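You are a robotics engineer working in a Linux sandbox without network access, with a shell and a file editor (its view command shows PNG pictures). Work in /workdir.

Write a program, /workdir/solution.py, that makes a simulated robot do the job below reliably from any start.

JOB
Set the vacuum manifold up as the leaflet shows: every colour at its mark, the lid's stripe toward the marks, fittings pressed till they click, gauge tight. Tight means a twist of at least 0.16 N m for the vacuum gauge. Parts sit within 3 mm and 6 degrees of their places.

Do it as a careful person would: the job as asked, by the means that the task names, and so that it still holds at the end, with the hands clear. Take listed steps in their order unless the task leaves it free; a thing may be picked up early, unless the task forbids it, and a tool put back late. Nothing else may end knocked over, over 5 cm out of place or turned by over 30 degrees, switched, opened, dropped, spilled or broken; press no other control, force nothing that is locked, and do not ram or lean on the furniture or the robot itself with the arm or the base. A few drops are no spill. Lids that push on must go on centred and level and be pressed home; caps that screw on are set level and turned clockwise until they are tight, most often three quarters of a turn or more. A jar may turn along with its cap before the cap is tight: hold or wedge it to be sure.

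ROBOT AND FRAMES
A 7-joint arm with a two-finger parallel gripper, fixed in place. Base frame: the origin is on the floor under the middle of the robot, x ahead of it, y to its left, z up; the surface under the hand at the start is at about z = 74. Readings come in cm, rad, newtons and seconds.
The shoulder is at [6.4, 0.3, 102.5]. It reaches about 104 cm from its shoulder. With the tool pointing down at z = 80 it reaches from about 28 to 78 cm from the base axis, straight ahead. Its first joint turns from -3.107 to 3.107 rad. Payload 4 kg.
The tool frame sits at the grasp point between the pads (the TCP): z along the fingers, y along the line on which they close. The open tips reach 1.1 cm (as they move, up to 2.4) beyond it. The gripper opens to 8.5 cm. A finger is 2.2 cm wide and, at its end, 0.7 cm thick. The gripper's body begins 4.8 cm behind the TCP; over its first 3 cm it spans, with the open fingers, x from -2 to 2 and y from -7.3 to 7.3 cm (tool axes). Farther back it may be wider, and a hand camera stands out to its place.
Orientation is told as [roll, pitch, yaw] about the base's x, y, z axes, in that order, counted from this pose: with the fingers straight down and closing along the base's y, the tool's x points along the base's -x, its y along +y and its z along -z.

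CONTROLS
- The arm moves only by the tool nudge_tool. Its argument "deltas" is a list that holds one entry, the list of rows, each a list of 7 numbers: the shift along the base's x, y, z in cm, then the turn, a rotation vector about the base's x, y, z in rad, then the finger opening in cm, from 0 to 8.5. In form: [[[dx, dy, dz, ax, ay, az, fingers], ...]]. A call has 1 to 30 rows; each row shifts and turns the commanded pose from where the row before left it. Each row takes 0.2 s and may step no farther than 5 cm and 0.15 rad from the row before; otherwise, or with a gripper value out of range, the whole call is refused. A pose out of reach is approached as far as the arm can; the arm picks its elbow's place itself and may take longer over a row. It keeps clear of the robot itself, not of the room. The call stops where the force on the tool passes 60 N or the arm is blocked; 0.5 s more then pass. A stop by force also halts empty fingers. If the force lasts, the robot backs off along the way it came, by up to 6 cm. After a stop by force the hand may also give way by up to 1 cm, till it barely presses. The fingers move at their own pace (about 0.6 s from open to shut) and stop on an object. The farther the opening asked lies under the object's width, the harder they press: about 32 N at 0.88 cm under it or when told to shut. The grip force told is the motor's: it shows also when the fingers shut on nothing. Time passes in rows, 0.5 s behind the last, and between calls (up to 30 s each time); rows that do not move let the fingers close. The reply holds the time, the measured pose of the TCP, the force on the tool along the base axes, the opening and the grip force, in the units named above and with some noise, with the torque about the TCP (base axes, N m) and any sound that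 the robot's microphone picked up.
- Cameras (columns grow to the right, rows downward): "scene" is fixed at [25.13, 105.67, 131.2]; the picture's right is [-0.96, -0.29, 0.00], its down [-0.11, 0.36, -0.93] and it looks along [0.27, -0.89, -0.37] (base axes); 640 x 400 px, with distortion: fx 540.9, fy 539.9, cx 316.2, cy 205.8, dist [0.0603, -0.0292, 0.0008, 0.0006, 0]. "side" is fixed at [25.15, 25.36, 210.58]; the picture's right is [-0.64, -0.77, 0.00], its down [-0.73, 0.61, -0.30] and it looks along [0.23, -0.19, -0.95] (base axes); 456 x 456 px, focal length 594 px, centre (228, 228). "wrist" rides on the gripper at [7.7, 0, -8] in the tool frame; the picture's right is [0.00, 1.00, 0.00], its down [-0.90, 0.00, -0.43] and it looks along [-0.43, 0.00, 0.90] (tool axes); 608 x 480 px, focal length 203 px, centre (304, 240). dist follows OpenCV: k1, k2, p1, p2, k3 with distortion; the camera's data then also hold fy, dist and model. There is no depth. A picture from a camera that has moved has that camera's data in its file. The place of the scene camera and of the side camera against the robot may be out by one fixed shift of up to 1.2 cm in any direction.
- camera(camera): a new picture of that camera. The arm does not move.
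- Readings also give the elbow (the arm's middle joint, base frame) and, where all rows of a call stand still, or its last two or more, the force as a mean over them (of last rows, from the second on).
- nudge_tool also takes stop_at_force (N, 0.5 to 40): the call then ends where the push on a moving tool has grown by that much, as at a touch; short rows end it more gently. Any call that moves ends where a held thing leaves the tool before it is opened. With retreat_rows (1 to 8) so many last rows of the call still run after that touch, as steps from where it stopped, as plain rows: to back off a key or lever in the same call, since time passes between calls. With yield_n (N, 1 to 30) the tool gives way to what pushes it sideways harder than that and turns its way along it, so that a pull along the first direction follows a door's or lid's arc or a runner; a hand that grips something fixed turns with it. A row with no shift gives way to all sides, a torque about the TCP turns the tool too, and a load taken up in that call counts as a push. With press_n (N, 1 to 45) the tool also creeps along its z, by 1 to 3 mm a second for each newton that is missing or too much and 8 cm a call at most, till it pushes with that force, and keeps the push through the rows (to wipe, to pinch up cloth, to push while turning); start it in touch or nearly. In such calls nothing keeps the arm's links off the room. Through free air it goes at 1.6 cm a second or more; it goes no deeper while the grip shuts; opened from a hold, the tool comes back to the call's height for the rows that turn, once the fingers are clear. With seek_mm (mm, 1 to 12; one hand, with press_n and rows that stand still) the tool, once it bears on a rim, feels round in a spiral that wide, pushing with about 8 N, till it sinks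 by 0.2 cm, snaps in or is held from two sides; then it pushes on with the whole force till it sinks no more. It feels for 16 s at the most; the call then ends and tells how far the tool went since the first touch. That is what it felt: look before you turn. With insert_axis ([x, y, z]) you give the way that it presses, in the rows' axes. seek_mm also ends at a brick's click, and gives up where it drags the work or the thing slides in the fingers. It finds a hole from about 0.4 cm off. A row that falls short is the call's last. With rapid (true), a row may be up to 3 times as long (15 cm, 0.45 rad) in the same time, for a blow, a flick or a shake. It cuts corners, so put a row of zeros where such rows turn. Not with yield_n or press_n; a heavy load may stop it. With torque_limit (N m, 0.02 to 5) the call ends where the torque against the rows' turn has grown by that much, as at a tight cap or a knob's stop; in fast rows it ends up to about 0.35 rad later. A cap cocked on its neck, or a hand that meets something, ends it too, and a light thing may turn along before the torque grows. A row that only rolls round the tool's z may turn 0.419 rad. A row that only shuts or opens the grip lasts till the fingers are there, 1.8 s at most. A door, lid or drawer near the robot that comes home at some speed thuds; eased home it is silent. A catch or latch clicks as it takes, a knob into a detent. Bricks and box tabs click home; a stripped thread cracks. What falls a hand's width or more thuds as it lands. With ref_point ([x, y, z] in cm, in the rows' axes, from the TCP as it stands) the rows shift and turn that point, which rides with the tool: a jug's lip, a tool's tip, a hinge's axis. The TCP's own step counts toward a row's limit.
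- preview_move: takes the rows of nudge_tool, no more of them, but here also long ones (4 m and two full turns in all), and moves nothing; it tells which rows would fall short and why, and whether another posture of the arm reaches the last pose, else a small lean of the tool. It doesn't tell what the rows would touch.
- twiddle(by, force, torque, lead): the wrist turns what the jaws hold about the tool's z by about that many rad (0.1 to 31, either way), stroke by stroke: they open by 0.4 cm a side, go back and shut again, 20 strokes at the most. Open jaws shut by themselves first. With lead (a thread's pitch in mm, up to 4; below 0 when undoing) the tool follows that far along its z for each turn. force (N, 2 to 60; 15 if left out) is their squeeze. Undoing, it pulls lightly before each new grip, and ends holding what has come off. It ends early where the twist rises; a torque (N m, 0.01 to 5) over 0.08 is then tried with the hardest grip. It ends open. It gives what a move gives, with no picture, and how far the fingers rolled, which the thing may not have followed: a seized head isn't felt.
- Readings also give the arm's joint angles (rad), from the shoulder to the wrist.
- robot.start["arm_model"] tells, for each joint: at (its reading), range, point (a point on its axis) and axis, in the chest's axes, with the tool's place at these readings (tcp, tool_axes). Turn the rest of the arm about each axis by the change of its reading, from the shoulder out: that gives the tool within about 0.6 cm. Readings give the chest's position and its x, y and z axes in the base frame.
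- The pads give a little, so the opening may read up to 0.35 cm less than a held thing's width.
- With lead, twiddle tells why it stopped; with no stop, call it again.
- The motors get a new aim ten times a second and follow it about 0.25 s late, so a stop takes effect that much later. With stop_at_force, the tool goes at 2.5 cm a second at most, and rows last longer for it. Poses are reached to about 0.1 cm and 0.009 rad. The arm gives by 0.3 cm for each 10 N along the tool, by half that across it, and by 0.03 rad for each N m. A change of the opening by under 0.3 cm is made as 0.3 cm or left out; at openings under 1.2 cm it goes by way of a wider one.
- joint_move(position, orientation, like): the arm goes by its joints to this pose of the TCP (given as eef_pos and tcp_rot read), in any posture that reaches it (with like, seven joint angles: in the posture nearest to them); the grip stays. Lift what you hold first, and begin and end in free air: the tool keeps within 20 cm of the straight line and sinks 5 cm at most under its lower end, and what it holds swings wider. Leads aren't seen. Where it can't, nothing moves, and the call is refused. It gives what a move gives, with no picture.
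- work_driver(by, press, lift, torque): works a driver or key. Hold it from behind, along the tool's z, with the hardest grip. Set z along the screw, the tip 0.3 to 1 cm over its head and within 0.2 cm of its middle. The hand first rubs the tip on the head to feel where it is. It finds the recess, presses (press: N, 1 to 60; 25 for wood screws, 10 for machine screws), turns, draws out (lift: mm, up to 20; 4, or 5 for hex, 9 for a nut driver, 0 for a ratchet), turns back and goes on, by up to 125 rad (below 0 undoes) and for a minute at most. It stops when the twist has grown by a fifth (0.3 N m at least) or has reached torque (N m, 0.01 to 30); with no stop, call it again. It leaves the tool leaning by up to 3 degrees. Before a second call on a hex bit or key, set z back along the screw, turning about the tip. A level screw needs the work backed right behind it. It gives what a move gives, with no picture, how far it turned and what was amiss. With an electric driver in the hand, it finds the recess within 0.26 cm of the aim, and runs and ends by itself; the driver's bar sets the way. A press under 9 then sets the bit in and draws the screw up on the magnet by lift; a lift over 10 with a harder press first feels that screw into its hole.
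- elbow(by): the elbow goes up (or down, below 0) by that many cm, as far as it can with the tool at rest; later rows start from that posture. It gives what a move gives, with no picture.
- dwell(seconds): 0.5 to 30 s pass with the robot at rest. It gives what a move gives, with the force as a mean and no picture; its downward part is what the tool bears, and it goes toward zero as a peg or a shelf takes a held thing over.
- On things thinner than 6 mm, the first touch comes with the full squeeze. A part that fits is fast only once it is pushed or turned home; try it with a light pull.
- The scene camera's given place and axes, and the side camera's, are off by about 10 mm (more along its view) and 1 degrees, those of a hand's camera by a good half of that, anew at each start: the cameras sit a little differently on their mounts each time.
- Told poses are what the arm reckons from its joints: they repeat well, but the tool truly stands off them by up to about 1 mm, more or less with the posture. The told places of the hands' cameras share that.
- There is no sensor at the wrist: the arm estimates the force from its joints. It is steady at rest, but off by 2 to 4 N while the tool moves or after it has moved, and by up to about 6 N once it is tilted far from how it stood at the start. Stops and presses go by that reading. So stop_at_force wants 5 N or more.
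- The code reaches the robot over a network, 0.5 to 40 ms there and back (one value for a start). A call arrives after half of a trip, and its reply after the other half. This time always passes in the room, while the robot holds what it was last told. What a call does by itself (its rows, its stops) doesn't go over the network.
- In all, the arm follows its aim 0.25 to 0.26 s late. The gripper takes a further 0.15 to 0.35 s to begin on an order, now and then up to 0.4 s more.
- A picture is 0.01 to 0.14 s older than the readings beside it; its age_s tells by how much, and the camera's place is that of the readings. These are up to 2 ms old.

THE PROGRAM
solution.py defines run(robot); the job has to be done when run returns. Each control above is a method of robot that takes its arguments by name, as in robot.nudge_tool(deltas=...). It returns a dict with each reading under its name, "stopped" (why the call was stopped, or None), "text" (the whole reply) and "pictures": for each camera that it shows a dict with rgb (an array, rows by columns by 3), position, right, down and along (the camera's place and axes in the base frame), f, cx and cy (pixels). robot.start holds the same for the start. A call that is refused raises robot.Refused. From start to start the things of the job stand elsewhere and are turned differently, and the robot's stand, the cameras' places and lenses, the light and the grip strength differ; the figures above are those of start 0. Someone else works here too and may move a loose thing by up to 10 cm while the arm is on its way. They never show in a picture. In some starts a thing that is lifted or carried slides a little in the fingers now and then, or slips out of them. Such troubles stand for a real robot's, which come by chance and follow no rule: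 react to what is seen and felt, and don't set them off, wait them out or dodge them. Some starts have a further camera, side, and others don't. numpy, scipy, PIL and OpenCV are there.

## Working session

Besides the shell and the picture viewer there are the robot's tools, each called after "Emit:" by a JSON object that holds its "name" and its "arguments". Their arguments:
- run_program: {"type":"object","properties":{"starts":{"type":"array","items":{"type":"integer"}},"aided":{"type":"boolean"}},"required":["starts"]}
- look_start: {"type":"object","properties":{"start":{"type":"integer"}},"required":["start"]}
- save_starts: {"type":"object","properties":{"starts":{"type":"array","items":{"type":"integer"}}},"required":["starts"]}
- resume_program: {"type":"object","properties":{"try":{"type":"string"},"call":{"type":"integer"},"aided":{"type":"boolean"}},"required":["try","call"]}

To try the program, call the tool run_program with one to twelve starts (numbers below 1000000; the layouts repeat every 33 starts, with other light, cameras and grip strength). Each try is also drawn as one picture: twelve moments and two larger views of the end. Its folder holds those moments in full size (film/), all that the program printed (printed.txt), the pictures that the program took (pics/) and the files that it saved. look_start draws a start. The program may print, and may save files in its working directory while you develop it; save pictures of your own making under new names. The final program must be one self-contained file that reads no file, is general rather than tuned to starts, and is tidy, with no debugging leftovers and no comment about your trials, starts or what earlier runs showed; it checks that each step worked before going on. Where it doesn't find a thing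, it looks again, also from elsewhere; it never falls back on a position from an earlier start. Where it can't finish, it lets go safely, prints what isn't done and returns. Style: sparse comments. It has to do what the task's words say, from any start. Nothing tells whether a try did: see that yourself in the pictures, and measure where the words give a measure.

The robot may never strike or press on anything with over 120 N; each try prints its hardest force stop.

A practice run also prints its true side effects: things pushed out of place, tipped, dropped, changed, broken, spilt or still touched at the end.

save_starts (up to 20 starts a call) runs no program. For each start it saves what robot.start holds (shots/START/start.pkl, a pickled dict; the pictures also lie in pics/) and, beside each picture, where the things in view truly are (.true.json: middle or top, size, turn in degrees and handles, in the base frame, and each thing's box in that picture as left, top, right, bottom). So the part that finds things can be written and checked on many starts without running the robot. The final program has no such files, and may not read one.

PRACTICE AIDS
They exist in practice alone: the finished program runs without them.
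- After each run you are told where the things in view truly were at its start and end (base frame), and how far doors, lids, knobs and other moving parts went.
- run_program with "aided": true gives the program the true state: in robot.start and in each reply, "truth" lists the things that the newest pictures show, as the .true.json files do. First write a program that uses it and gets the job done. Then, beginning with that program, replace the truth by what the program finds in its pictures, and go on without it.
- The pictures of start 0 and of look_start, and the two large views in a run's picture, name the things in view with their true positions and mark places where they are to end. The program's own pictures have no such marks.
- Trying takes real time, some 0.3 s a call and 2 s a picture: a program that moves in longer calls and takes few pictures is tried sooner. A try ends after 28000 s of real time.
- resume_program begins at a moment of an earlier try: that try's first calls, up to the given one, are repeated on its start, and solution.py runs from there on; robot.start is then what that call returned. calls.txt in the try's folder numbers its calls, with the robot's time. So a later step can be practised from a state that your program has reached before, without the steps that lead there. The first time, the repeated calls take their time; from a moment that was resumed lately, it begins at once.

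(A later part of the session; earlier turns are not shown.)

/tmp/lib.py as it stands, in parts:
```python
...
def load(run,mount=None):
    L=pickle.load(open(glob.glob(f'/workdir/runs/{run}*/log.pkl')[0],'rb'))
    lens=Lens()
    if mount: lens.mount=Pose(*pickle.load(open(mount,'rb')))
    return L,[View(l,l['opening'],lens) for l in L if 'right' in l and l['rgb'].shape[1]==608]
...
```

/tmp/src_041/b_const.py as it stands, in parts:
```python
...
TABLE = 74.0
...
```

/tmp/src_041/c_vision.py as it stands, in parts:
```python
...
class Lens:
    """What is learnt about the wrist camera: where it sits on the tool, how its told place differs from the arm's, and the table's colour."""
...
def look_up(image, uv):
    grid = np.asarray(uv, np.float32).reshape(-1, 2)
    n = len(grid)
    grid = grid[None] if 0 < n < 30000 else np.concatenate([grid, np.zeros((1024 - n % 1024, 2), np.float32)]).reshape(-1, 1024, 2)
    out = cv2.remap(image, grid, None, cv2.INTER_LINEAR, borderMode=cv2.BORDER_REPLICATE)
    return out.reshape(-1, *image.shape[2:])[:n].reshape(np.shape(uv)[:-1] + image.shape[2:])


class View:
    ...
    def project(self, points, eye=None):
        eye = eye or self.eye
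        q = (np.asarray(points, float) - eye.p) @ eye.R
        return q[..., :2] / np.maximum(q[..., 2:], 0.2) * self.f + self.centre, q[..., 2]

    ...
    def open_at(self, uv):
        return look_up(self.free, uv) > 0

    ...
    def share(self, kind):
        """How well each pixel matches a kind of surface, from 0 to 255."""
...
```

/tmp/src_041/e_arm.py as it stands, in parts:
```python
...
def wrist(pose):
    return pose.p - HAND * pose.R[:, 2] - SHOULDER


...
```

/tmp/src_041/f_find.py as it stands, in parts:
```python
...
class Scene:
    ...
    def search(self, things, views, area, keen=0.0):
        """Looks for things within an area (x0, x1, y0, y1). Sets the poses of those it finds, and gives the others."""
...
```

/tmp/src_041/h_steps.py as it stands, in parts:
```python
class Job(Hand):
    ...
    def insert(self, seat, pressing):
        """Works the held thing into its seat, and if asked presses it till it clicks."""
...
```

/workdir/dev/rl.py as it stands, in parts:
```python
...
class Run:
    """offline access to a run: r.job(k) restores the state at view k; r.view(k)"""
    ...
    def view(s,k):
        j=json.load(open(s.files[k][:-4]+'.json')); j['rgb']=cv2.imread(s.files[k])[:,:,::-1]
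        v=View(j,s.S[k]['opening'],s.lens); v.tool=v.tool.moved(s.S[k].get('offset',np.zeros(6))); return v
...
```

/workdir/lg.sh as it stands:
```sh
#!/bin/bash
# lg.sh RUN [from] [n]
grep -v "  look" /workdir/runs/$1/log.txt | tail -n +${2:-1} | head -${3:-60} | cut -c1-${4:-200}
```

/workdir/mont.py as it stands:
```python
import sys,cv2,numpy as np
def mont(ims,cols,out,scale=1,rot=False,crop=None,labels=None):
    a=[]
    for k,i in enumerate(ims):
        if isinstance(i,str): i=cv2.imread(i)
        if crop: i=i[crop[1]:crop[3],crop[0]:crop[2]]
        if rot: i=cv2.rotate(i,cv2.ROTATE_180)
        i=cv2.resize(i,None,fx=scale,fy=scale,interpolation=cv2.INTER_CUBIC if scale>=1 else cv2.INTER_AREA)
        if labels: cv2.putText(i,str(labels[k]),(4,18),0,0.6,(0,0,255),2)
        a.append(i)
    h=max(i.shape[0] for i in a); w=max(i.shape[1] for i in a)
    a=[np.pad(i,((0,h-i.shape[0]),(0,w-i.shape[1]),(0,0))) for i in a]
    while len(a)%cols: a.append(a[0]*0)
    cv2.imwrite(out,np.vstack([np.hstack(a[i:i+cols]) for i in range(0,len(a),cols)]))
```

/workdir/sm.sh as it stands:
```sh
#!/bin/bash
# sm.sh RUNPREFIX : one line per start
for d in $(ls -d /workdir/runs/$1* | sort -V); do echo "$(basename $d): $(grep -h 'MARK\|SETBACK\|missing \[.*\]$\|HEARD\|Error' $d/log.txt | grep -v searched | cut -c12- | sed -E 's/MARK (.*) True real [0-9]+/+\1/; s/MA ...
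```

```bash
cd /workdir; cat /tmp/reg.out | tail -20; ./sm.sh 041
```

```text
026_start4 32s purCol 0.40 | yelSto 0.69 e0.62! 286 MB
026_start5 28s lid 0.70 e0.55! | plu 0.51 e0.50! 286 MB
026_start7 46s  301 MB
026_start9 217s plu 0.56 e1.23! 320 MB
0 32s 
2 32s redTub 1.00 e0.35! | yelTub 1.00 e0.35! | greTub 0.85 e0.34! | bluTub 0.50 e0.37! | purTub 1.00 e0.34! | greCol 0.55 e0.44! | yelSto 0.72 e0.31! | plu NONE
12 84s plu 0.65 e0.64!
15 177s lid 0.60 e0.36! | greSto NONE
22 24s lid NONE
25 32s redSto NONE
28 34s greTub 0.45
31 37s 
041_start47: S 180 missing ['lid'] +gauge +rack +redT +yT +gT +bT +pT +lid ~snap +redS ~snap +gS ~snap +bS ~snap +yS ~pop ~snap +plug 5x!no grip FAIL(pS) ~snap +redC ~snap +yC ~snap +bC ~snap +gC FAIL(pC) MARK end real 1822  [1822s]
041_start49: S 182 missing ['parts tray', 'lid', 'gauge', 'redC', 'yC', 'gC', 'pC', 'redS', 'yS', 'gS', 'bS', 'pS'] 3x!not found FAIL(gauge) +rack +yT +gT +pT 4x!no grip 4x!the grip is not right 2x!no grip FAIL(redT) FAIL(bT) 3x!not found FAIL(lid) MARK end real 2941  [2941s]
041_start50: S 200 missing [] +gauge +rack +redT +yT +gT +bT +pT +lid ~snap +yS ~snap +gS ~snap +bS ~snap +plug ~snap +redS ~snap +pS ~snap +pC ~snap +yC 8x!no grip ~snap +bC ~snap +gC ~snap +redC MARK end real 2616  [2616s]
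041_start51: S 206 missing [] +gauge +rack +redT +yT +gT +bT +pT +lid ~snap +plug ~snap +redS ~snap +gS !it has been moved ~snap +yS ~snap +pS ~snap +bS ~snap +redC ~snap +pC ~snap +yC ~snap +gC ~snap +bC MARK end real 2240  [2240s]
041_start53: S 194 missing [] +gauge +rack +redT +yT +gT +bT +pT +lid !it slides in the fingers ~snap +pS ~snap +plug ~snap +redS ~snap +yS ~snap +bS ~snap +gS ~snap +pC ~snap +redC ~snap +yC ~snap +gC ~snap +bC MARK end real 1960  [1960s]
041_start54: S 197 missing [] +gauge +rack +redT +yT +gT +bT +pT +lid ~snap +gS ~snap +bS !no way to carry it ~snap +redS ~snap +yS ~snap +pS !no way to carry it ~snap +plug ~snap +pC ~snap +yC ~snap +bC !its place is not to be seen ~snap +gC ~snap +redC MARK end real 2175  [2175s]
041_start136: S 187 missing [] +gauge +rack +redT +yT +gT +bT +pT +lid ~snap +redS ~snap +plug ~snap +bS ~snap +pS ~snap +yS ~snap +gS ~snap +yC ~snap +gC ~snap +bC ~snap +pC ~snap +redC MARK end real 1860  [1860s]
```

```bash
cd /workdir; ./lg.sh 041_start49 1 60 220
```

```text
  13    26 calibrated 5 mad 0.27 [68.24 -0.72 73.99] [ 7.41 -0.12 -7.21] [0.31 0.18 0.33 0.21 0.36]
  25    58 calibrated 6 mad 0.31 [68.24 -0.72 74.  ] [ 7.38 -0.14 -7.21] [0.4  0.28 0.52 0.36 0.26 0.31]
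  25    58 MARK survey real 182
  25    58 missing ['parts tray', 'lid', 'gauge', 'red column', 'yellow column', 'green column', 'purple column', 'red stopcock', 'yellow stopcock', 'green stopcock', 'blue stopcock', 'purple stopcock']
  25    58 gauge trouble 0.2
  35    99   tank 0.38 [0.04 0.07 0.  ]
  35    99   tank 0.38 [0.04 0.07 0.  ]
  45   142   tank 0.37 [-0.03 -0.    0.  ]
  63   178   tank 0.40 [ 0.24 -0.09  0.01]
  73   220   tank 0.44 [ 0.06 -0.14  0.  ]
  91   255   tank 0.49 [ 0.23 -0.08  0.  ]
  95   288   refit lid tray 0.64 379 [-0.2   0.33 -0.  ]
  95   288   refit gauge 0.00 349 [-0.72 -0.09  0.56]
  95   288   searched ['gauge', 'yellow stopcock', 'green stopcock'] missing ['gauge', 'yellow stopcock', 'green stopcock']
 111   312   tank 0.44 [-0.06  0.02  0.  ]
 129   354   tank 0.43 [ 0.21 -0.02  0.01]
 129   354   SETBACK not found
 131   386 gauge trouble 2.4
 147   408   tank 0.44 [-0.15 -0.15  0.  ]
 165   445   tank 0.46 [ 0.26 -0.1   0.01]
 181   497   tank 0.41 [ 0.13 -0.13  0.  ]
 199   537   tank 0.45 [ 0.23 -0.08 -0.  ]
 215   590   tank 0.49 [ 0.1  -0.05  0.  ]
 233   630   tank 0.54 [ 0.23 -0.08  0.  ]
 249   680   tank 0.42 [ 0.05 -0.19  0.  ]
 267   716   tank 0.47 [ 0.23 -0.07 -0.  ]
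 267   716   SETBACK not found
 269   746 gauge trouble 4.6
 285   771   tank 0.43 [ 0.07 -0.12  0.  ]
 303   817   tank 0.50 [ 0.16 -0.06 -0.  ]
 319   869   tank 0.44 [-0.13 -0.04  0.  ]
 337   906   tank 0.46 [ 0.24 -0.06  0.01]
 353   961   tank 0.40 [ 0.08 -0.15 -0.  ]
 371   994   tank 0.50 [ 0.13 -0.07 -0.  ]
 387  1050   tank 0.47 [ 0.1  -0.07  0.  ]
 405  1088   tank 0.49 [ 0.22 -0.03 -0.  ]
 405  1088   SETBACK not found
 407  1120 MARK gauge False real 1531
 407  1120 rack trouble 0.2
 411  1125   refit rack 0.57 817 [-0.2  -0.15 -0.  ]
 411  1125   refit lid tray 0.68 385 [-0.  -0.2 -0. ]
 411  1125   searched ['gauge'] missing ['gauge']
 411  1125   at [ 76.78 -41.01  75.05] [0. 0. 1.] yaw -132.3 merit 0.57 seat [68.24 -0.72 75.35]
 411  1125   grip cost 0.56 open 1.75 lean 21 [ 0.   -0.6   8.91] axis [ 0.36  0.   -0.93] tried 1
 415  1131   last look 0.67 307 aside 0.09, all 0.58 [-0.06 -0.03  0.01]
 418  1134   at grip [-0.11  0.   -0.1 ] [ 0.3 -0.1  0.5] None
 419  1135   shut 0.59 of 0.65 35.2 [-0.5 -0.2  0.5] None
 422  1137   hold firm 0.70 335 [ 0.02  0.14 -0.   -0.    0.   -0.01  0.    0.   -0.    0.13] slid 0.69 [ 0.06  0.13 -0.01 -0.   -0.01 -0.01  0.    0.   -0.    0.13]
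 424  1141   hold firm 0.69 334 [ 0.01  0.02  0.01  0.   -0.    0.   -0.    0.    0.    0.23] slid 0.69 [ 0.07  0.02  0.01  0.   -0.01  0.   -0.   -0.   -0.    0.23]
 424  1141   sight tank 0.47 108 [ 0.03 -0.09  0.03 -0.02]
 424  1141   hover error [ 0.67  0.7  -1.33 -0.    0.    0.  ]
 426  1142   hold firm 0.68 333 [ 0.01  0.01  0.01  0.   -0.    0.   -0.   -0.    0.    0.24] slid 0.69 [ 0.05  0.01  0.    0.   -0.01  0.   -0.   -0.   -0.    0.23]
 426  1142   sight tank 0.41 121 [ 0.03 -0.06  0.02 -0.01]
 426  1142   hover error [-0.14  0.08  0.04  0.   -0.    0.  ]
 428  1144   over [ 0.04 -0.03  9.26] tilt [0.1 0.1] F [ 1.1  0.1 -2.3]
 429  1147   lowered [ 0.05 -0.03  7.19] tilt [0.1 0.1] F [-0.3  1.3 -0.2] False
 431  1153   down [ 0.06 -0.07  0.01] tilt [ 0.1 -0. ] F [-0.1 -0.1  0.8] True
 435  1157 rack trouble 0.4
 440  1161   refit rack 0.50 759 [-0.01  0.12 -0.11]
 440  1161   searched ['gauge'] missing ['gauge']
```

View /workdir/runs/041_start49/film.png

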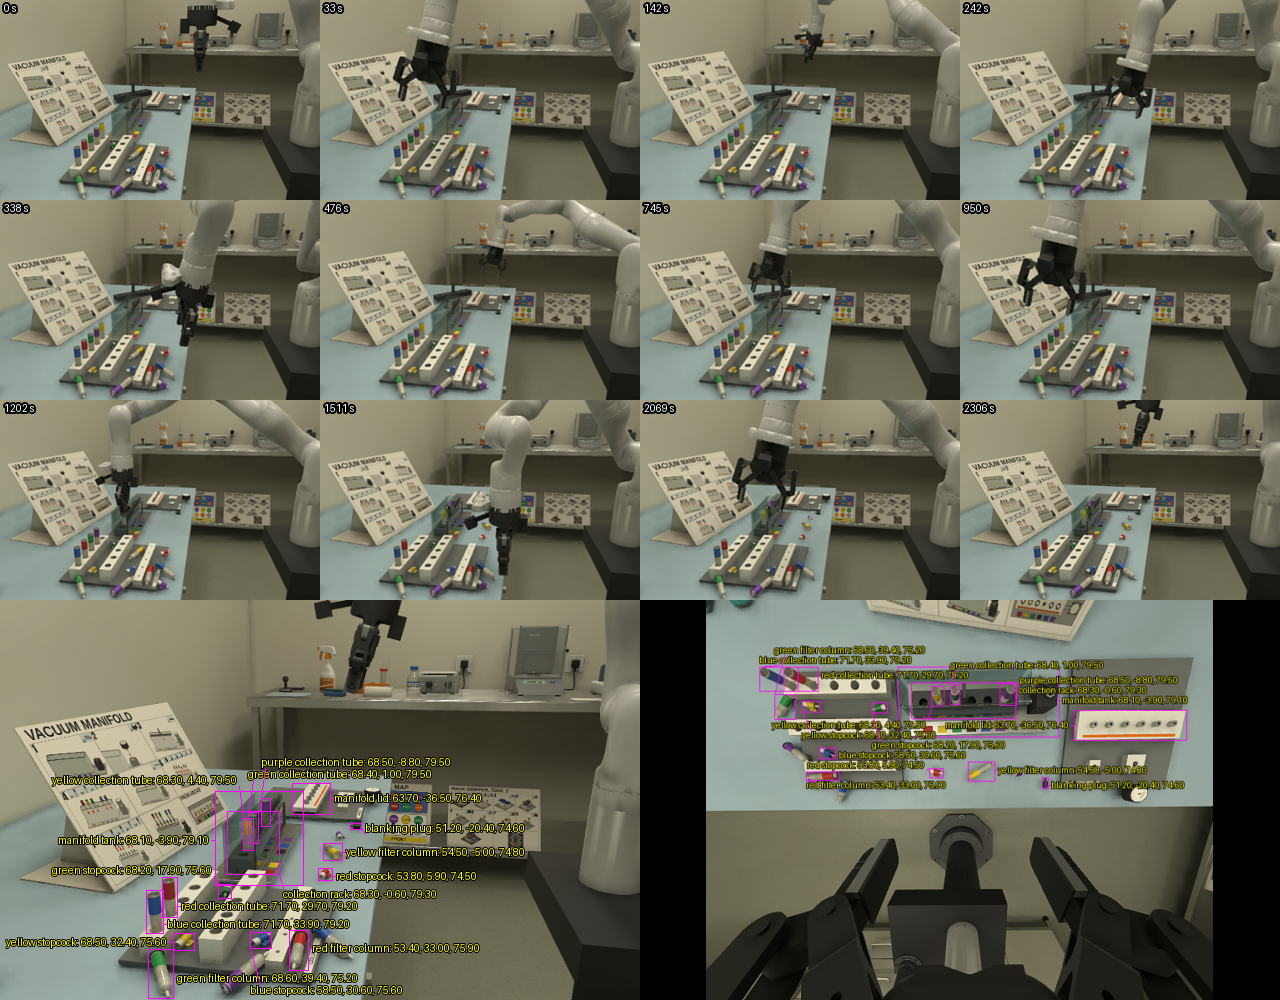

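```bash
cd /workdir; cat src/c_vision.py | sed -n 1,150p
```

```text
# ---------------------------------------------------------------- pictures and model fitting

TABLE_RGB = np.array([0.62, 0.68, 0.66], np.float32)
HUES = {"red": (5, 13), "orange": (24, 11), "brass": (40, 16), "yellow": (51, 15), "green": (128, 24), "blue": (217, 17), "purple": (282, 30)}
MOUNT = Pose((7.7, 0, -8), Rotation.from_matrix([[0, -0.9029, -0.4299], [1, 0, 0], [0, -0.4299, 0.9029]]).as_matrix())


def ramp(x, lo, hi):
    return np.clip((x - lo) / (hi - lo), 0, 1)


class Lens:
    """What is learnt about the wrist camera: where it sits on the tool, how its told place differs from the arm's, and the table's colour."""

    def __init__(self):
        self.mount, self.table, self.gain, self.offsets = MOUNT, None, 1.0, []

    def learn_colour(self, view, raw):
        x, y = np.meshgrid(np.arange(45.0, 85), np.arange(-50.0, 60))
        uv, depth = view.project(np.c_[x.ravel(), y.ravel(), np.full(x.size, TABLE)])
        c = look_up(raw, uv[(depth > 0) & view.open_at(uv)])
        c = c[c.mean(1) > 0.4 * np.percentile(c.mean(1), 90)]
        c = c[c[:, 2] / c[:, 0] > np.median(c[:, 2] / c[:, 0])]
        chroma = c / c[:, 1:2]
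        centre = np.median(chroma, 0)
        for _ in range(5):
            centre = np.median(chroma[np.abs(chroma - centre).max(1) < 0.04], 0)
        self.table = centre.astype(np.float32)

    def balance(self, raw):
        rgb = raw * (TABLE_RGB / TABLE_RGB[1] / self.table)
        c = cv2.resize(rgb, None, fx=0.25, fy=0.25, interpolation=cv2.INTER_AREA).reshape(-1, 3)
        c = c[c[:, 1] > 0.3]
        table = np.abs(c / c[:, 1:2] - TABLE_RGB / TABLE_RGB[1]).max(1) < 0.03
        if table.sum() > 300:
            self.gain = float(TABLE_RGB[1] / np.median(c[table, 1]))
        return rgb * self.gain


def look_up(image, uv):
    grid = np.asarray(uv, np.float32).reshape(-1, 2)
    n = len(grid)
    grid = grid[None] if 0 < n < 30000 else np.concatenate([grid, np.zeros((1024 - n % 1024, 2), np.float32)]).reshape(-1, 1024, 2)
    out = cv2.remap(image, grid, None, cv2.INTER_LINEAR, borderMode=cv2.BORDER_REPLICATE)
    return out.reshape(-1, *image.shape[2:])[:n].reshape(np.shape(uv)[:-1] + image.shape[2:])


class View:
    def __init__(self, picture, opening, lens):
        told = Pose(picture["position"], Rotation.from_matrix(np.c_[picture["right"], picture["down"], picture["along"]]).as_matrix())
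        self.tool, self.lens, self.opening = told * MOUNT.inv(), lens, opening
        self.f, self.centre = picture["f"], np.array([picture["cx"], picture["cy"]]) - 0.5
        self.rgb, self.maps, self.placed = np.asarray(picture["rgb"], np.float32) / 255, {}, (None, None, None)
        self.draw_gripper()
        if lens.table is None:
            lens.learn_colour(self, self.rgb)
        self.rgb = cv2.GaussianBlur(lens.balance(self.rgb), (0, 0), 0.6)

    @property
    def eye(self):
        if self.placed[:2] != (self.tool, self.lens.mount):
            self.placed = self.tool, self.lens.mount, self.tool * self.lens.mount
        return self.placed[2]

    def project(self, points, eye=None):
        eye = eye or self.eye
        q = (np.asarray(points, float) - eye.p) @ eye.R
        return q[..., :2] / np.maximum(q[..., 2:], 0.2) * self.f + self.centre, q[..., 2]

    def rays(self, uv):
        uv = np.asarray(uv, float)
        return np.concatenate([(uv - self.centre) / self.f, np.ones(uv.shape[:-1] + (1,))], -1) @ self.eye.R.T

    def on_plane(self, uv, z):
        ray, o = self.rays(uv), self.eye.p
        return o + ray * (z - o[2]) / np.minimum(ray[..., 2:], -0.02)

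    def draw_gripper(self):
        mask = np.ones(self.rgb.shape[:2], np.uint8)
        for solid in finger_solids(self.opening):
            uv = self.project(self.tool(solid))[0]
            cv2.fillConvexPoly(mask, cv2.convexHull(np.clip(uv, -3000, 3000).astype(np.int32)), 0)
        mask = cv2.erode(mask, np.ones((5, 5), np.uint8))
        mask[:3], mask[-3:], mask[:, :3], mask[:, -3:] = 0, 0, 0, 0
        self.free = mask

    def open_at(self, uv):
        return look_up(self.free, uv) > 0

    def sees(self, points, blockers=()):
        uv, depth = self.project(points)
        ok = (depth > 1) & self.open_at(uv)
        for box in blockers:
            ok &= ~box.hides(points, self.eye.p)
        return ok

    def match(self, kind, uv):
        return look_up(self.share(kind), uv) * np.float32(1 / 255)

    def share(self, kind):
        """How well each pixel matches a kind of surface, from 0 to 255."""
        if kind not in self.maps:
            h, s, v = cv2.split(cv2.cvtColor(self.rgb, cv2.COLOR_RGB2HSV))
            if kind in HUES:
                hue, width = HUES[kind]
                off = np.abs((h - hue + 180) % 360 - 180)
                floor = {"yellow": 0.33, "orange": 0.33, "brass": 0.42, "purple": 0.12}.get(kind, 0.24)
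                m = ramp(off, width + 5, width - 3) * ramp(s, floor, floor + 0.2) * ramp(v, 0.08, 0.16)
            elif kind == "pale":
                warm = ramp((self.rgb[..., 0] - self.rgb[..., 2]) / (v + 0.05), -0.01, 0.05)
                m = np.maximum(warm * ramp(v, 0.46, 0.6), ramp(v, 0.73, 0.79)) * ramp(s, 0.42, 0.3)
            elif kind == "table":
                off = self.rgb / (self.rgb[..., 1:2] + 0.01) - TABLE_RGB / TABLE_RGB[1]
                m = ramp(np.abs(off).max(2), 0.11, 0.06) * ramp(off[..., 0] - off[..., 2], 0.13, 0.08) * ramp(v, 0.3, 0.4) * ramp(v, 0.86, 0.8)
            elif kind == "grey":
                m = ramp(v, 0.24, 0.3) * ramp(v, 0.6, 0.53) * ramp(s, 0.18, 0.12) * (1 - self.share("table") / 255)
            elif kind == "dark":
                v = v / np.maximum(cv2.blur(v, (81, 81)) / 0.62, 1)
                m = ramp(v, 0.34, 0.22) * ramp(s * v, 0.14, 0.08)
            else:
                m = np.ones_like(v)
            self.maps[kind] = (m * 255).astype(np.uint8)
        return self.maps[kind]


class Shape:
    """A convex piece of a model: a solid, or a patch on one that shows from the side its normal points to."""

    def __init__(self, points, kind, normal=None, on=None, weight=1.0):
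        self.points, self.kind, self.normal, self.on, self.weight = np.array(points, float), kind, normal, on, weight
        self.centre = self.points.mean(0)


def drum(kind, z0, z1, r0, r1=None, x=0.0, **more):
    return Shape(np.r_[ring(r0, z0, x), ring(r1 or r0, z1, x)], kind, **more)


def outline(model, pose, view, spacing=2.0, blockers=()):
    """Points on the visible edges of a model, with their picture normals and the shape each belongs to."""
    eye = view.eye
    local = pose.inv()(eye.p)
    drawn = []
    for k, shape in enumerate(model):
        if shape.normal is not None and unit(local - shape.centre) @ shape.normal < 0.12:
            continue
        uv, depth = view.project(pose(shape.points), eye)
        if depth.min() < 1:
            continue
        order = cv2.convexHull(uv.astype(np.float32), returnPoints=False).ravel()
        if len(order) < 3:
```

```bash
cd /workdir/dev; cat > t_cls.py <<'E'
from rl import *
r=Run(sys.argv[1]); ims=[]
print(r.lens.table)
for k in map(int,sys.argv[2:]):
    v=r.view(k); im=np.clip(v.rgb*255,0,255).astype(np.uint8)[:,:,::-1]
    c=np.zeros_like(im,float)
    for kind,col in (('pale',(255,255,255)),('table',(200,120,0)),('dark',(0,0,160)),('grey',(0,120,0))): c+=v.share(kind)[...,None]/255*np.array(col)
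    ims+= [im[:330],np.clip(c,0,255).astype(np.uint8)[:330]]
mont(ims,2,'/workdir/v/a.png')
E
python3 t_cls.py 041_start49 5 6 8
```

```text
[1. 1. 1.]
```

View /workdir/v/a.png

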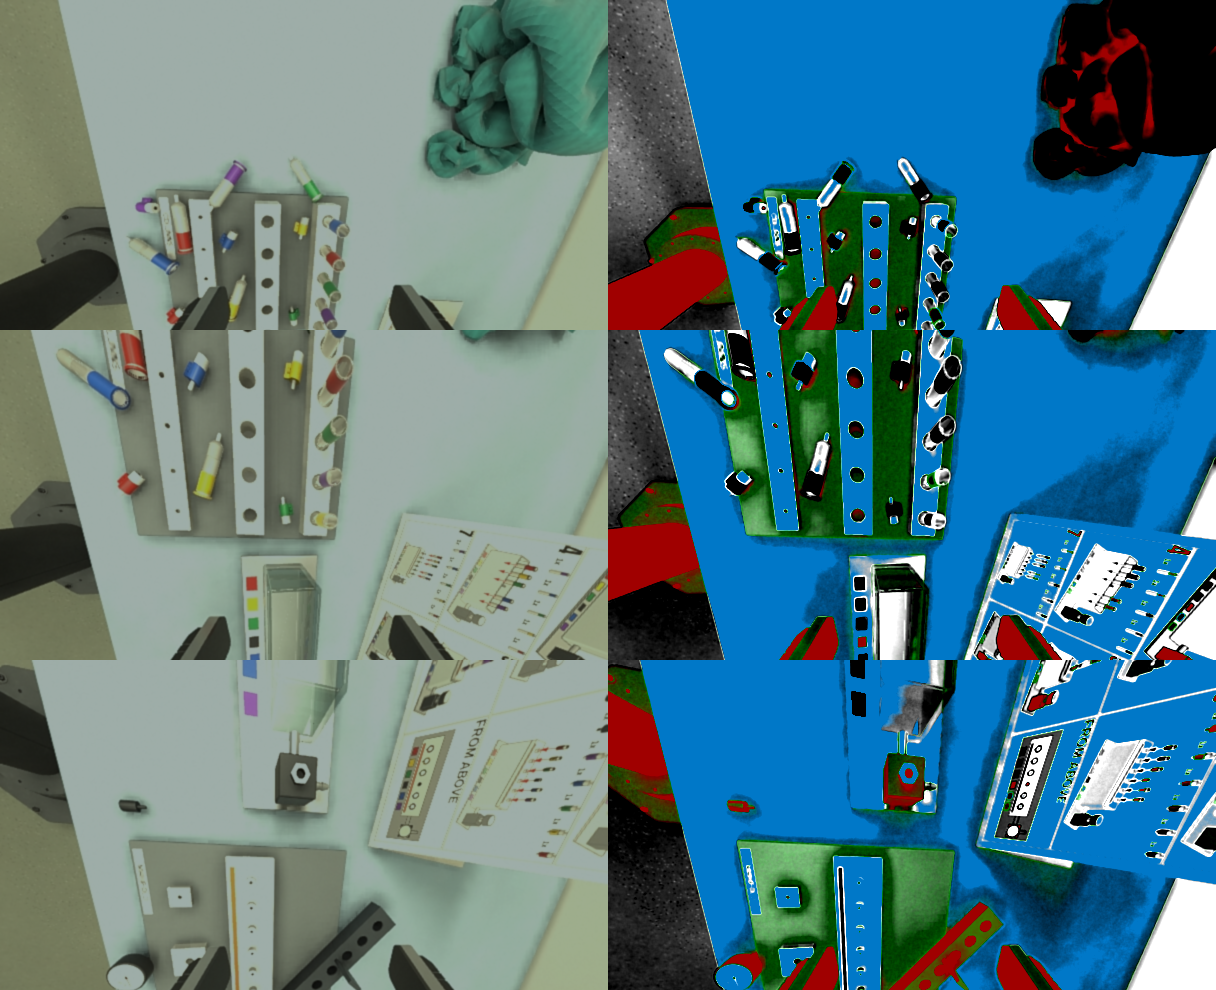

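```bash
cd /workdir/dev; cat > t_exp.py <<'E'
import glob,cv2,numpy as np,sys,os,re
sys.path.insert(0,'/workdir')
from mont import mont
rows=[]
fs={}
for f in glob.glob('/workdir/shots/*/pics/*wrist.png')+glob.glob('/workdir/runs/*/pics/000_wrist.png')+glob.glob('/workdir/runs/*/pics/001_wrist.png'):
    n=int(re.search(r'(?:shots/|start)(\d+)',f).group(1)); fs.setdefault(n,f)
for n,f in sorted(fs.items()):
    im=cv2.imread(f)[:300]
    print(n,'%.2f %.2f'%((im.max(2)>=253).mean(),(im.min(2)>=253).mean()),np.percentile(im.reshape(-1,3),75,axis=0).astype(int)[::-1],end=' | ')
E
python3 t_exp.py; ls ../runs/041_start49/pics | head -5; ls ../shots | wc -l
python3 - <<'E'
import sys,cv2,glob
sys.path.insert(0,'/workdir')
from mont import mont
fs=sorted(glob.glob('/workdir/runs/041_start49/pics/*_wrist.png'))
mont([cv2.imread(fs[k])[:400] for k in (0,6,8,10)],2,'/workdir/v/a.png')
E
```

```text
0 0.00 0.00 [149 159 153] | 1 0.01 0.00 [180 176 149] | 2 0.00 0.00 [144 159 147] | 3 0.01 0.00 [180 173 145] | 4 0.00 0.00 [165 178 169] | 5 0.01 0.00 [180 196 191] | 6 0.00 0.00 [150 159 153] | 7 0.00 0.00 [161 179 179] | 8 0.00 0.00 [154 162 153] | 9 0.00 0.00 [133 145 142] | 10 0.00 0.00 [156 168 158] | 11 0.01 0.00 [166 179 170] | 12 0.00 0.00 [155 154 127] | 13 0.01 0.00 [175 185 176] | 14 0.00 0.00 [155 157 146] | 15 0.00 0.00 [146 141 114] | 16 0.00 0.00 [148 159 151] | 17 0.00 0.00 [147 158 152] | 18 0.00 0.00 [156 169 165] | 19 0.00 0.00 [158 160 145] | 20 0.02 0.00 [174 198 191] | 21 0.00 0.00 [148 149 125] | 22 0.09 0.00 [203 195 155] | 23 0.00 0.00 [131 130 108] | 24 0.00 0.00 [147 164 157] | 25 0.00 0.00 [145 155 144] | 26 0.07 0.00 [185 177 154] | 27 0.00 0.00 [149 150 123] | 28 0.03 0.00 [206 201 186] | 29 0.01 0.00 [172 201 199] | 30 0.03 0.01 [217 235 221] | 31 0.00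 0.00 [151 162 154] | 32 0.00 0.00 [151 164 161] | 37 0.02 0.00 [178 192 188] | 42 0.00 0.00 [145 161 160] | 45 0.00 0.00 [158 178 176] | 46 0.00 0.00 [171 188 182] | 47 0.02 0.00 [177 191 178] | 48 0.00 0.00 [149 154 132] | 49 0.23 0.21 [237 228 195] | 50 0.00 0.00 [146 144 116] | 51 0.00 0.00 [134 124  96] | 52 0.03 0.00 [183 199 188] | 53 0.00 0.00 [136 150 146] | 54 0.02 0.00 [177 184 172] | 55 0.00 0.00 [169 181 173] | 56 0.00 0.00 [153 165 158] | 58 0.00 0.00 [150 158 150] | 59 0.00 0.00 [147 162 158] | 61 0.00 0.00 [169 189 189] | 66 0.01 0.00 [174 185 178] | 67 0.00 0.00 [153 169 160] | 69 0.00 0.00 [150 165 157] | 70 0.00 0.00 [167 184 181] | 72 0.03 0.01 [191 200 191] | 74 0.00 0.00 [137 149 139] | 76 0.00 0.00 [146 150 123] | 77 0.02 0.00 [177 185 171] | 89 0.00 0.00 [157 153 124] | 103 0.00 0.00 [158 172 168] | 136 0.00 0.00 [137 149 139] | 000_scene.json
000_scene.png
000_side.json
000_side.png
000_wrist.json
33
```

View /workdir/v/a.png

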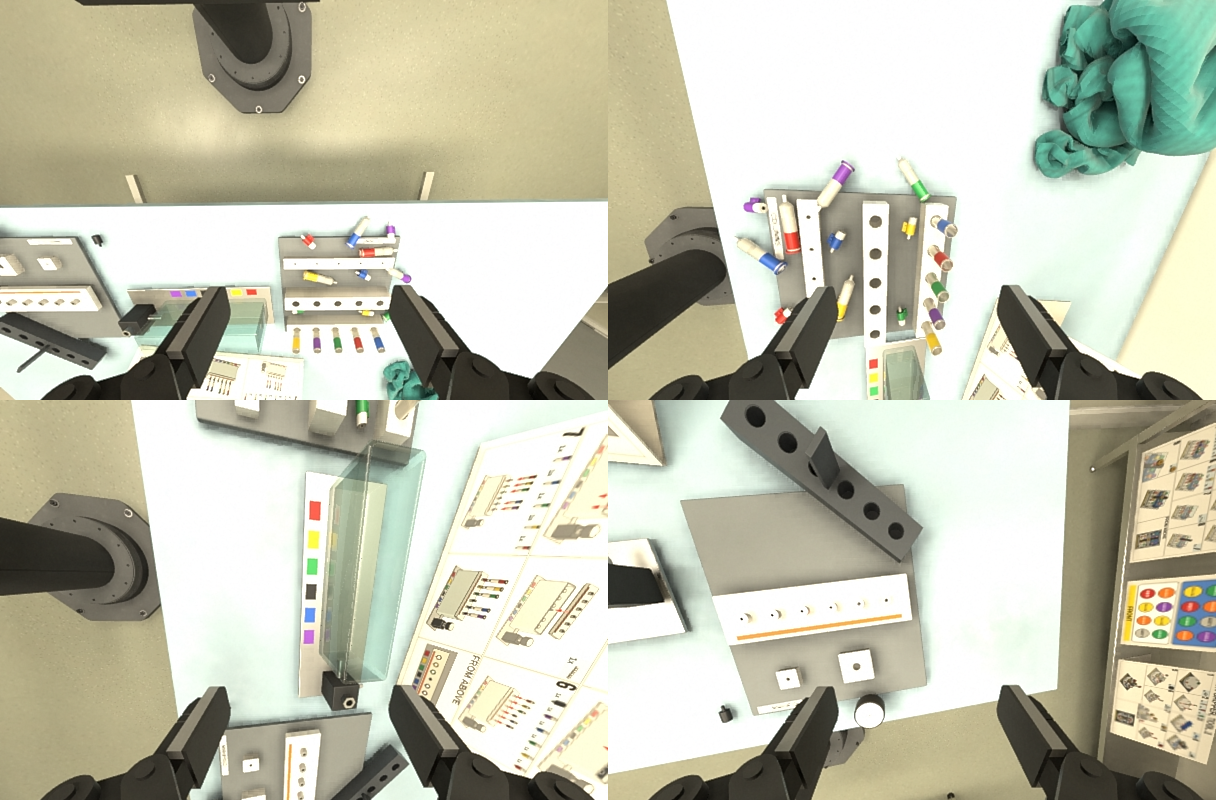

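Emit:
{"name": "save_starts", "arguments": {"starts": [1000,1001,1002,1003,1004,1005,1006,1007,1008,1009,1010,1011,1012,1013,1014,1015,1016,1017,1018,1019]}}

```text
shots/1000: start.pkl, pics/000_scene.true.json, pics/000_wrist.true.json, pics/000_side.true.json
shots/1001: start.pkl, pics/000_scene.true.json, pics/000_wrist.true.json, pics/000_side.true.json
shots/1002: start.pkl, pics/000_scene.true.json, pics/000_wrist.true.json, pics/000_side.true.json
shots/1003: start.pkl, pics/000_scene.true.json, pics/000_wrist.true.json, pics/000_side.true.json
shots/1004: start.pkl, pics/000_scene.true.json, pics/000_wrist.true.json, pics/000_side.true.json
shots/1005: start.pkl, pics/000_scene.true.json, pics/000_wrist.true.json, pics/000_side.true.json
shots/1006: start.pkl, pics/000_scene.true.json, pics/000_wrist.true.json, pics/000_side.true.json
shots/1007: start.pkl, pics/000_scene.true.json, pics/000_wrist.true.json, pics/000_side.true.json
shots/1008: start.pkl, pics/000_scene.true.json, pics/000_wrist.true.json, pics/000_side.true.json
shots/1009: start.pkl, pics/000_scene.true.json, pics/000_wrist.true.json, pics/000_side.true.json
shots/1010: start.pkl, pics/000_scene.true.json, pics/000_wrist.true.json, pics/000_side.true.json
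shots/1011: start.pkl, pics/000_scene.true.json, pics/000_wrist.true.json, pics/000_side.true.json
shots/1012: start.pkl, pics/000_scene.true.json, pics/000_wrist.true.json, pics/000_side.true.json
shots/1013: start.pkl, pics/000_scene.true.json, pics/000_wrist.true.json, pics/000_side.true.json
shots/1014: start.pkl, pics/000_scene.true.json, pics/000_wrist.true.json, pics/000_side.true.json
shots/1015: start.pkl, pics/000_scene.true.json, pics/000_wrist.true.json, pics/000_side.true.json
shots/1016: start.pkl, pics/000_scene.true.json, pics/000_wrist.true.json, pics/000_side.true.json
shots/1017: start.pkl, pics/000_scene.true.json, pics/000_wrist.true.json, pics/000_side.true.json
shots/1018: start.pkl, pics/000_scene.true.json, pics/000_wrist.true.json, pics/000_side.true.json
shots/1019: start.pkl, pics/000_scene.true.json, pics/000_wrist.true.json, pics/000_side.true.json
```

```bash
cd /workdir; sed -n 150,275p src/c_vision.py
```

```text
        if len(order) < 3:
            continue
        a = uv[order]
        side = np.roll(a, -1, 0) - a
        length = np.linalg.norm(side, axis=1) + 1e-9
        normal = np.c_[side[:, 1], -side[:, 0]] / length[:, None]
        base = shape if shape.on is None else model[shape.on]
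        far = np.linalg.norm(base.centre - local) - (shape.on is not None) * 1e-3 * (k + 1)
        drawn.append((far, k, order, a, normal, length, depth[order]))
    out = []
    for far, k, order, a, normal, length, depth in drawn:
        shape = model[k]
        if shape.weight == 0:
            continue
        ends = np.cumsum(length)
        n = int(np.clip(ends[-1] / spacing, 8, 140))
        s = (np.arange(n) + 0.5) * ends[-1] / n
        i = np.searchsorted(ends, s)
        j = (i + 1) % len(a)
        t = 1 - (ends[i] - s) / length[i]
        uv = a[i] + (a[j] - a[i]) * t[:, None]
        t = (t * depth[i] / (t * depth[i] + (1 - t) * depth[j]))[:, None]
        points = shape.points[order[i]] * (1 - t) + shape.points[order[j]] * t
        keep = np.ones(n, bool)
        for far2, k2, _, a2, normal2, _, _ in drawn:
            if k2 != k and (far2 < far or model[k2].kind == shape.kind):
                if model[k2].on == k or shape.on == k2:
                    continue
                reach = ((uv + 0.5 * normal[i]) @ normal2.T - (a2 * normal2).sum(1)).max(1)
                keep &= reach > (1.0 if far2 < far else 0.0)
        out.append((points[keep], uv[keep], normal[i][keep], np.full(keep.sum(), k)))
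    if not out:
        return np.zeros((0, 3)), np.zeros((0, 2)), np.zeros((0, 2)), np.zeros(0, int)
    out = [np.concatenate(column) for column in zip(*out)]
    keep = view.sees(pose(out[0]), blockers)
    return tuple(column[keep] for column in out)


def find_edges(model, view, uv, normal, owner, reach):
    """For each outline point, the offset along its normal to the best edge, and that edge's strength."""
    steps = np.arange(-reach - 2, reach + 2.01, 0.5)
    line = uv[:, None] + steps[None, :, None] * normal[:, None]
    rgb = look_up(view.rgb, line)
    slope = rgb[:, 2:] - rgb[:, :-2]
    size = np.linalg.norm(slope, axis=2) / (0.25 + (rgb[:, 2:] + rgb[:, :-2]).mean(2) / 2)
    size = size[:, 3:-3]
    rise = (rgb[:, 8:] - rgb[:, :-8]).mean(2)
    match = np.ones_like(size)
    kinds = np.array([shape.kind for shape in model])[owner]
    for kind in set(kinds):
        rows = kinds == kind
        if kind in ("darker", "lighter"):
            match[rows] = rise[rows] * (1 if kind == "darker" else -1) > 0
        elif kind != "any":
            share = view.match(kind, line[rows])
            inner, outer = share[:, :-8], share[:, 8:]
            match[rows] = inner * (1 - outer * (1.0 if kind in HUES else 0.6))
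            if kind == "dark":
                match[rows] *= rise[rows] > 0
            elif kind == "pale":
                match[rows] = 0.35 + 0.65 * match[rows]
    steps = steps[4:-4]
    peak = np.zeros(size.shape, bool)
    peak[:, 1:-1] = (size[:, 1:-1] >= size[:, :-2]) & (size[:, 1:-1] > size[:, 2:])
    strength = np.tanh(size / 0.12) * match * peak
    best = np.argmax((strength + 0.1 * size * (strength > 0.2)) * np.exp(-0.5 * (steps / reach) ** 2), 1).clip(1, len(steps) - 2)
    rows = np.arange(len(uv))
    a, b, c = size[rows, best - 1], size[rows, best], size[rows, best + 1]
    return steps[best] + 0.5 * np.clip(0.5 * (a - c) / np.minimum(a - 2 * b + c, -1e-6), -1, 1), strength[rows, best]


class Fit:
    """A model's pose, the share of its outline that lies on picture edges, and how much outline was seen."""

    def __init__(self, pose, score, count, x=np.zeros(7)):
        self.pose, self.score, self.edges, self.count, self.x = pose, score, score, count, x


def fit(model, place, sigma, views, reaches=(4, 3, 2, 1.5), blockers=(), spacing=2.0, play=1e-3, swell=1e-3):
    """Fits the parameters x of place(x) -> Pose, each held near 0 by its sigma, to the edges in the views.
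    Each picture may be shifted by about `play` pixels, as the cameras' places are not exact, and blur may widen outlines by about `swell`."""
    n, sigma = len(sigma), np.r_[sigma, np.full(2 * len(views), play), swell]
    x = np.zeros(len(sigma))
    weights = np.array([shape.weight for shape in model])
    for reach in reaches:
        pose = place(x[:n])
        shifted = [place(x[:n] + d * 1e-4) for d in np.eye(n)]
        J, offset, strength, weight = [], [], [], []
        for k, view in enumerate(views):
            points, uv, normal, owner = outline(model, pose, view, spacing, blockers)
            if not len(uv):
                continue
            own = slice(n + 2 * k, n + 2 * k + 2)
            o, s = find_edges(model, view, uv + x[own] + x[-1] * normal, normal, owner, reach)
            base = view.project(pose(points))[0]
            rows = np.zeros((len(uv), len(x)))
            rows[:, -1] = 1
            rows[:, :n], rows[:, own] = np.stack([((view.project(q(points))[0] - base) * normal).sum(1) * 1e4 for q in shifted], 1), normal
            J.append(rows), offset.append(o), strength.append(s), weight.append(weights[owner])
        if not J:
            return Fit(pose, 0.0, 0)
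        J, offset, strength, weight = (np.concatenate(c) for c in (J, offset, strength, weight))
        step = np.zeros(len(x))
        for scale in (reach, reach / 2, reach / 3):
            w = weight * strength / (1 + ((offset - J @ step) / scale) ** 2) ** 2 * 0.5
            H = J.T @ (J * w[:, None]) + np.diag(sigma ** -2)
            step = np.linalg.solve(H, J.T @ (w * offset) - x / sigma ** 2)
        x = x + step
    near = np.exp(-0.5 * ((offset - J @ step) / 0.8) ** 2)
    return Fit(place(x[:n]), float((weight * strength * near).sum() / weight.sum()), len(offset), x)


def fit_flat(model, pose, views, shift=1.0, rise=0.01, spin=0.1, **more):
    return fit(model, pose.moved, [shift, shift, rise, 1e-4, 1e-4, spin], views, **more)


def fit_free(model, pose, views, pivot, shift=0.6, tilt=0.3, spin=0.3, **more):
    """Fits all six freedoms, in the model's own axes and about its point `pivot`."""
    before, after = pose * Pose(pivot), Pose(-np.asarray(pivot, float))
    return fit(model, lambda x: before * Pose(x[:3], turn(x[3:])) * after, [shift] * 3 + [tilt, tilt, spin], views, **more)
```

Emit:
{"name": "save_starts", "arguments": {"starts": [1020,1021,1022,1023,1024,1025,1026,1027,1028,1029,1030,1031,1032,1033,1034,1035,1036,1037,1038,1039]}}

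```text
shots/1020: start.pkl, pics/000_scene.true.json, pics/000_wrist.true.json, pics/000_side.true.json
shots/1021: start.pkl, pics/000_scene.true.json, pics/000_wrist.true.json, pics/000_side.true.json
shots/1022: start.pkl, pics/000_scene.true.json, pics/000_wrist.true.json, pics/000_side.true.json
shots/1023: start.pkl, pics/000_scene.true.json, pics/000_wrist.true.json, pics/000_side.true.json
shots/1024: start.pkl, pics/000_scene.true.json, pics/000_wrist.true.json, pics/000_side.true.json
shots/1025: start.pkl, pics/000_scene.true.json, pics/000_wrist.true.json, pics/000_side.true.json
shots/1026: start.pkl, pics/000_scene.true.json, pics/000_wrist.true.json, pics/000_side.true.json
shots/1027: start.pkl, pics/000_scene.true.json, pics/000_wrist.true.json, pics/000_side.true.json
shots/1028: start.pkl, pics/000_scene.true.json, pics/000_wrist.true.json, pics/000_side.true.json
shots/1029: start.pkl, pics/000_scene.true.json, pics/000_wrist.true.json, pics/000_side.true.json
shots/1030: start.pkl, pics/000_scene.true.json, pics/000_wrist.true.json, pics/000_side.true.json
shots/1031: start.pkl, pics/000_scene.true.json, pics/000_wrist.true.json, pics/000_side.true.json
shots/1032: start.pkl, pics/000_scene.true.json, pics/000_wrist.true.json, pics/000_side.true.json
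shots/1033: start.pkl, pics/000_scene.true.json, pics/000_wrist.true.json, pics/000_side.true.json
shots/1034: start.pkl, pics/000_scene.true.json, pics/000_wrist.true.json, pics/000_side.true.json
shots/1035: start.pkl, pics/000_scene.true.json, pics/000_wrist.true.json, pics/000_side.true.json
shots/1036: start.pkl, pics/000_scene.true.json, pics/000_wrist.true.json, pics/000_side.true.json
shots/1037: start.pkl, pics/000_scene.true.json, pics/000_wrist.true.json, pics/000_side.true.json
shots/1038: start.pkl, pics/000_scene.true.json, pics/000_wrist.true.json, pics/000_side.true.json
shots/1039: start.pkl, pics/000_scene.true.json, pics/000_wrist.true.json, pics/000_side.true.json
```

Emit:
{"name": "save_starts", "arguments": {"starts": [1040,1041,1042,1043,1044,1045,1046,1047,1048,1049,1050,1051,1052,1053,1054,1055,1056,1057,1058,1059]}}

```text
shots/1040: start.pkl, pics/000_scene.true.json, pics/000_wrist.true.json, pics/000_side.true.json
shots/1041: start.pkl, pics/000_scene.true.json, pics/000_wrist.true.json, pics/000_side.true.json
shots/1042: start.pkl, pics/000_scene.true.json, pics/000_wrist.true.json, pics/000_side.true.json
shots/1043: start.pkl, pics/000_scene.true.json, pics/000_wrist.true.json, pics/000_side.true.json
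shots/1044: start.pkl, pics/000_scene.true.json, pics/000_wrist.true.json, pics/000_side.true.json
shots/1045: start.pkl, pics/000_scene.true.json, pics/000_wrist.true.json, pics/000_side.true.json
shots/1046: start.pkl, pics/000_scene.true.json, pics/000_wrist.true.json, pics/000_side.true.json
shots/1047: start.pkl, pics/000_scene.true.json, pics/000_wrist.true.json, pics/000_side.true.json
shots/1048: start.pkl, pics/000_scene.true.json, pics/000_wrist.true.json, pics/000_side.true.json
shots/1049: start.pkl, pics/000_scene.true.json, pics/000_wrist.true.json, pics/000_side.true.json
shots/1050: start.pkl, pics/000_scene.true.json, pics/000_wrist.true.json, pics/000_side.true.json
shots/1051: start.pkl, pics/000_scene.true.json, pics/000_wrist.true.json, pics/000_side.true.json
shots/1052: start.pkl, pics/000_scene.true.json, pics/000_wrist.true.json, pics/000_side.true.json
shots/1053: start.pkl, pics/000_scene.true.json, pics/000_wrist.true.json, pics/000_side.true.json
shots/1054: start.pkl, pics/000_scene.true.json, pics/000_wrist.true.json, pics/000_side.true.json
shots/1055: start.pkl, pics/000_scene.true.json, pics/000_wrist.true.json, pics/000_side.true.json
shots/1056: start.pkl, pics/000_scene.true.json, pics/000_wrist.true.json, pics/000_side.true.json
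shots/1057: start.pkl, pics/000_scene.true.json, pics/000_wrist.true.json, pics/000_side.true.json
shots/1058: start.pkl, pics/000_scene.true.json, pics/000_wrist.true.json, pics/000_side.true.json
shots/1059: start.pkl, pics/000_scene.true.json, pics/000_wrist.true.json, pics/000_side.true.json
```

Emit:
{"name": "save_starts", "arguments": {"starts": [1060,1061,1062,1063,1064,1065,1066,1067,1068,1069,1070,1071,1072,1073,1074,1075,1076,1077,1078,1079]}}

```text
shots/1060: start.pkl, pics/000_scene.true.json, pics/000_wrist.true.json, pics/000_side.true.json
shots/1061: start.pkl, pics/000_scene.true.json, pics/000_wrist.true.json, pics/000_side.true.json
shots/1062: start.pkl, pics/000_scene.true.json, pics/000_wrist.true.json, pics/000_side.true.json
shots/1063: start.pkl, pics/000_scene.true.json, pics/000_wrist.true.json, pics/000_side.true.json
shots/1064: start.pkl, pics/000_scene.true.json, pics/000_wrist.true.json, pics/000_side.true.json
shots/1065: start.pkl, pics/000_scene.true.json, pics/000_wrist.true.json, pics/000_side.true.json
shots/1066: start.pkl, pics/000_scene.true.json, pics/000_wrist.true.json, pics/000_side.true.json
shots/1067: start.pkl, pics/000_scene.true.json, pics/000_wrist.true.json, pics/000_side.true.json
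shots/1068: start.pkl, pics/000_scene.true.json, pics/000_wrist.true.json, pics/000_side.true.json
shots/1069: start.pkl, pics/000_scene.true.json, pics/000_wrist.true.json, pics/000_side.true.json
shots/1070: start.pkl, pics/000_scene.true.json, pics/000_wrist.true.json, pics/000_side.true.json
shots/1071: start.pkl, pics/000_scene.true.json, pics/000_wrist.true.json, pics/000_side.true.json
shots/1072: start.pkl, pics/000_scene.true.json, pics/000_wrist.true.json, pics/000_side.true.json
shots/1073: start.pkl, pics/000_scene.true.json, pics/000_wrist.true.json, pics/000_side.true.json
shots/1074: start.pkl, pics/000_scene.true.json, pics/000_wrist.true.json, pics/000_side.true.json
shots/1075: start.pkl, pics/000_scene.true.json, pics/000_wrist.true.json, pics/000_side.true.json
shots/1076: start.pkl, pics/000_scene.true.json, pics/000_wrist.true.json, pics/000_side.true.json
shots/1077: start.pkl, pics/000_scene.true.json, pics/000_wrist.true.json, pics/000_side.true.json
shots/1078: start.pkl, pics/000_scene.true.json, pics/000_wrist.true.json, pics/000_side.true.json
shots/1079: start.pkl, pics/000_scene.true.json, pics/000_wrist.true.json, pics/000_side.true.json
```

```bash
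cd /workdir/dev; cat > t_exp.py <<'E'
from lib import *
import re,json
fs={}
for f in glob.glob('/workdir/shots/*/pics/*wrist.png')+glob.glob('/workdir/runs/*/pics/000_wrist.png'):
    n=int(re.search(r'(?:shots/|start)(\d+)',f).group(1))
    if n not in fs and not re.search(r'runs/0[0-2]',f): fs[n]=f
rows=[]
for n,f in sorted(fs.items()):
    j=json.load(open(f[:-4]+'.json')); j['rgb']=cv2.imread(f)[:,:,::-1]
    L=Lens(); v=View(j,8.5,L)
    x, y = np.meshgrid(np.arange(45.0, 85), np.arange(-50.0, 60))
    uv, depth = v.project(np.c_[x.ravel(), y.ravel(), np.full(x.size, TABLE)]); uv=uv[(depth > 0) & v.open_at(uv)]
    raw=look_up(j['rgb'].astype(np.float32),uv); t=look_up(v.share('table'),uv)>200
    rows.append((np.median(raw[t],0).max(),n,np.median(raw[t],0),(raw[t].max(1)>251).mean(),L.table,np.percentile(raw[:,1],90)))
rows.sort(key=lambda r:-r[0])
print(len(rows)); print(np.percentile([r[0] for r in rows],[0,5,25,50,75,90,95,100]))
for r in rows[:16]+rows[-4:]: print(r[1],r[2],'%.2f'%r[3],r[4],'%.0f'%r[5])
mont([cv2.imread(fs[r[1]])[150:400] for r in rows[:6]],2,'/workdir/v/a.png')
E
python3 t_exp.py
```

```text
141
[141.219 153.381 165.922 181.91  194.559 209.178 229.523 254.945]
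49 [254.891 254.945 254.697] 0.97 [1. 1. 1.] 255
1016 [251.104 254.5   254.125] 0.83 [0.921 1.    0.982] 255
26 [231.444 247.    249.461] 0.47 [0.934 1.    1.01 ] 255
22 [235.273 249.271 230.827] 0.40 [0.941 1.    0.926] 255
1038 [188.25  229.832 241.197] 0.23 [0.818 1.    1.049] 243
1017 [224.061 232.396 218.115] 0.06 [0.964 1.    0.94 ] 244
30 [213.03  230.939 217.114] 0.05 [0.921 1.    0.942] 246
1072 [211.125 229.523 227.559] 0.05 [0.919 1.    0.99 ] 238
72 [211.    228.973 220.561] 0.00 [0.918 1.    0.964] 248
1047 [165.062 205.977 221.34 ] 0.00 [0.799 1.    1.076] 220
1065 [211.447 219.027 200.662] 0.12 [0.966 1.    0.916] 243
1042 [206.164 218.814 206.051] 0.03 [0.943 1.    0.945] 239
1 [199.498 218.5   215.812] 0.00 [0.91  1.    0.987] 232
1055 [188.969 209.188 213.086] 0.00 [0.896 1.    1.02 ] 227
1027 [193.213 209.178 195.995] 0.04 [0.925 1.    0.938] 230
1048 [193.547 209.123 199.918] 0.00 [0.924 1.    0.956] 219
1054 [145.141 152.125 148.469] 0.00 [0.948 1.    0.977] 166
1050 [134.824 150.232 142.234] 0.00 [0.893 1.    0.949] 158
17 [133.266 149.385 144.193] 0.00 [0.893 1.    0.966] 178
1040 [129.719 141.219 138.157] 0.00 [0.916 1.    0.979] 163
```

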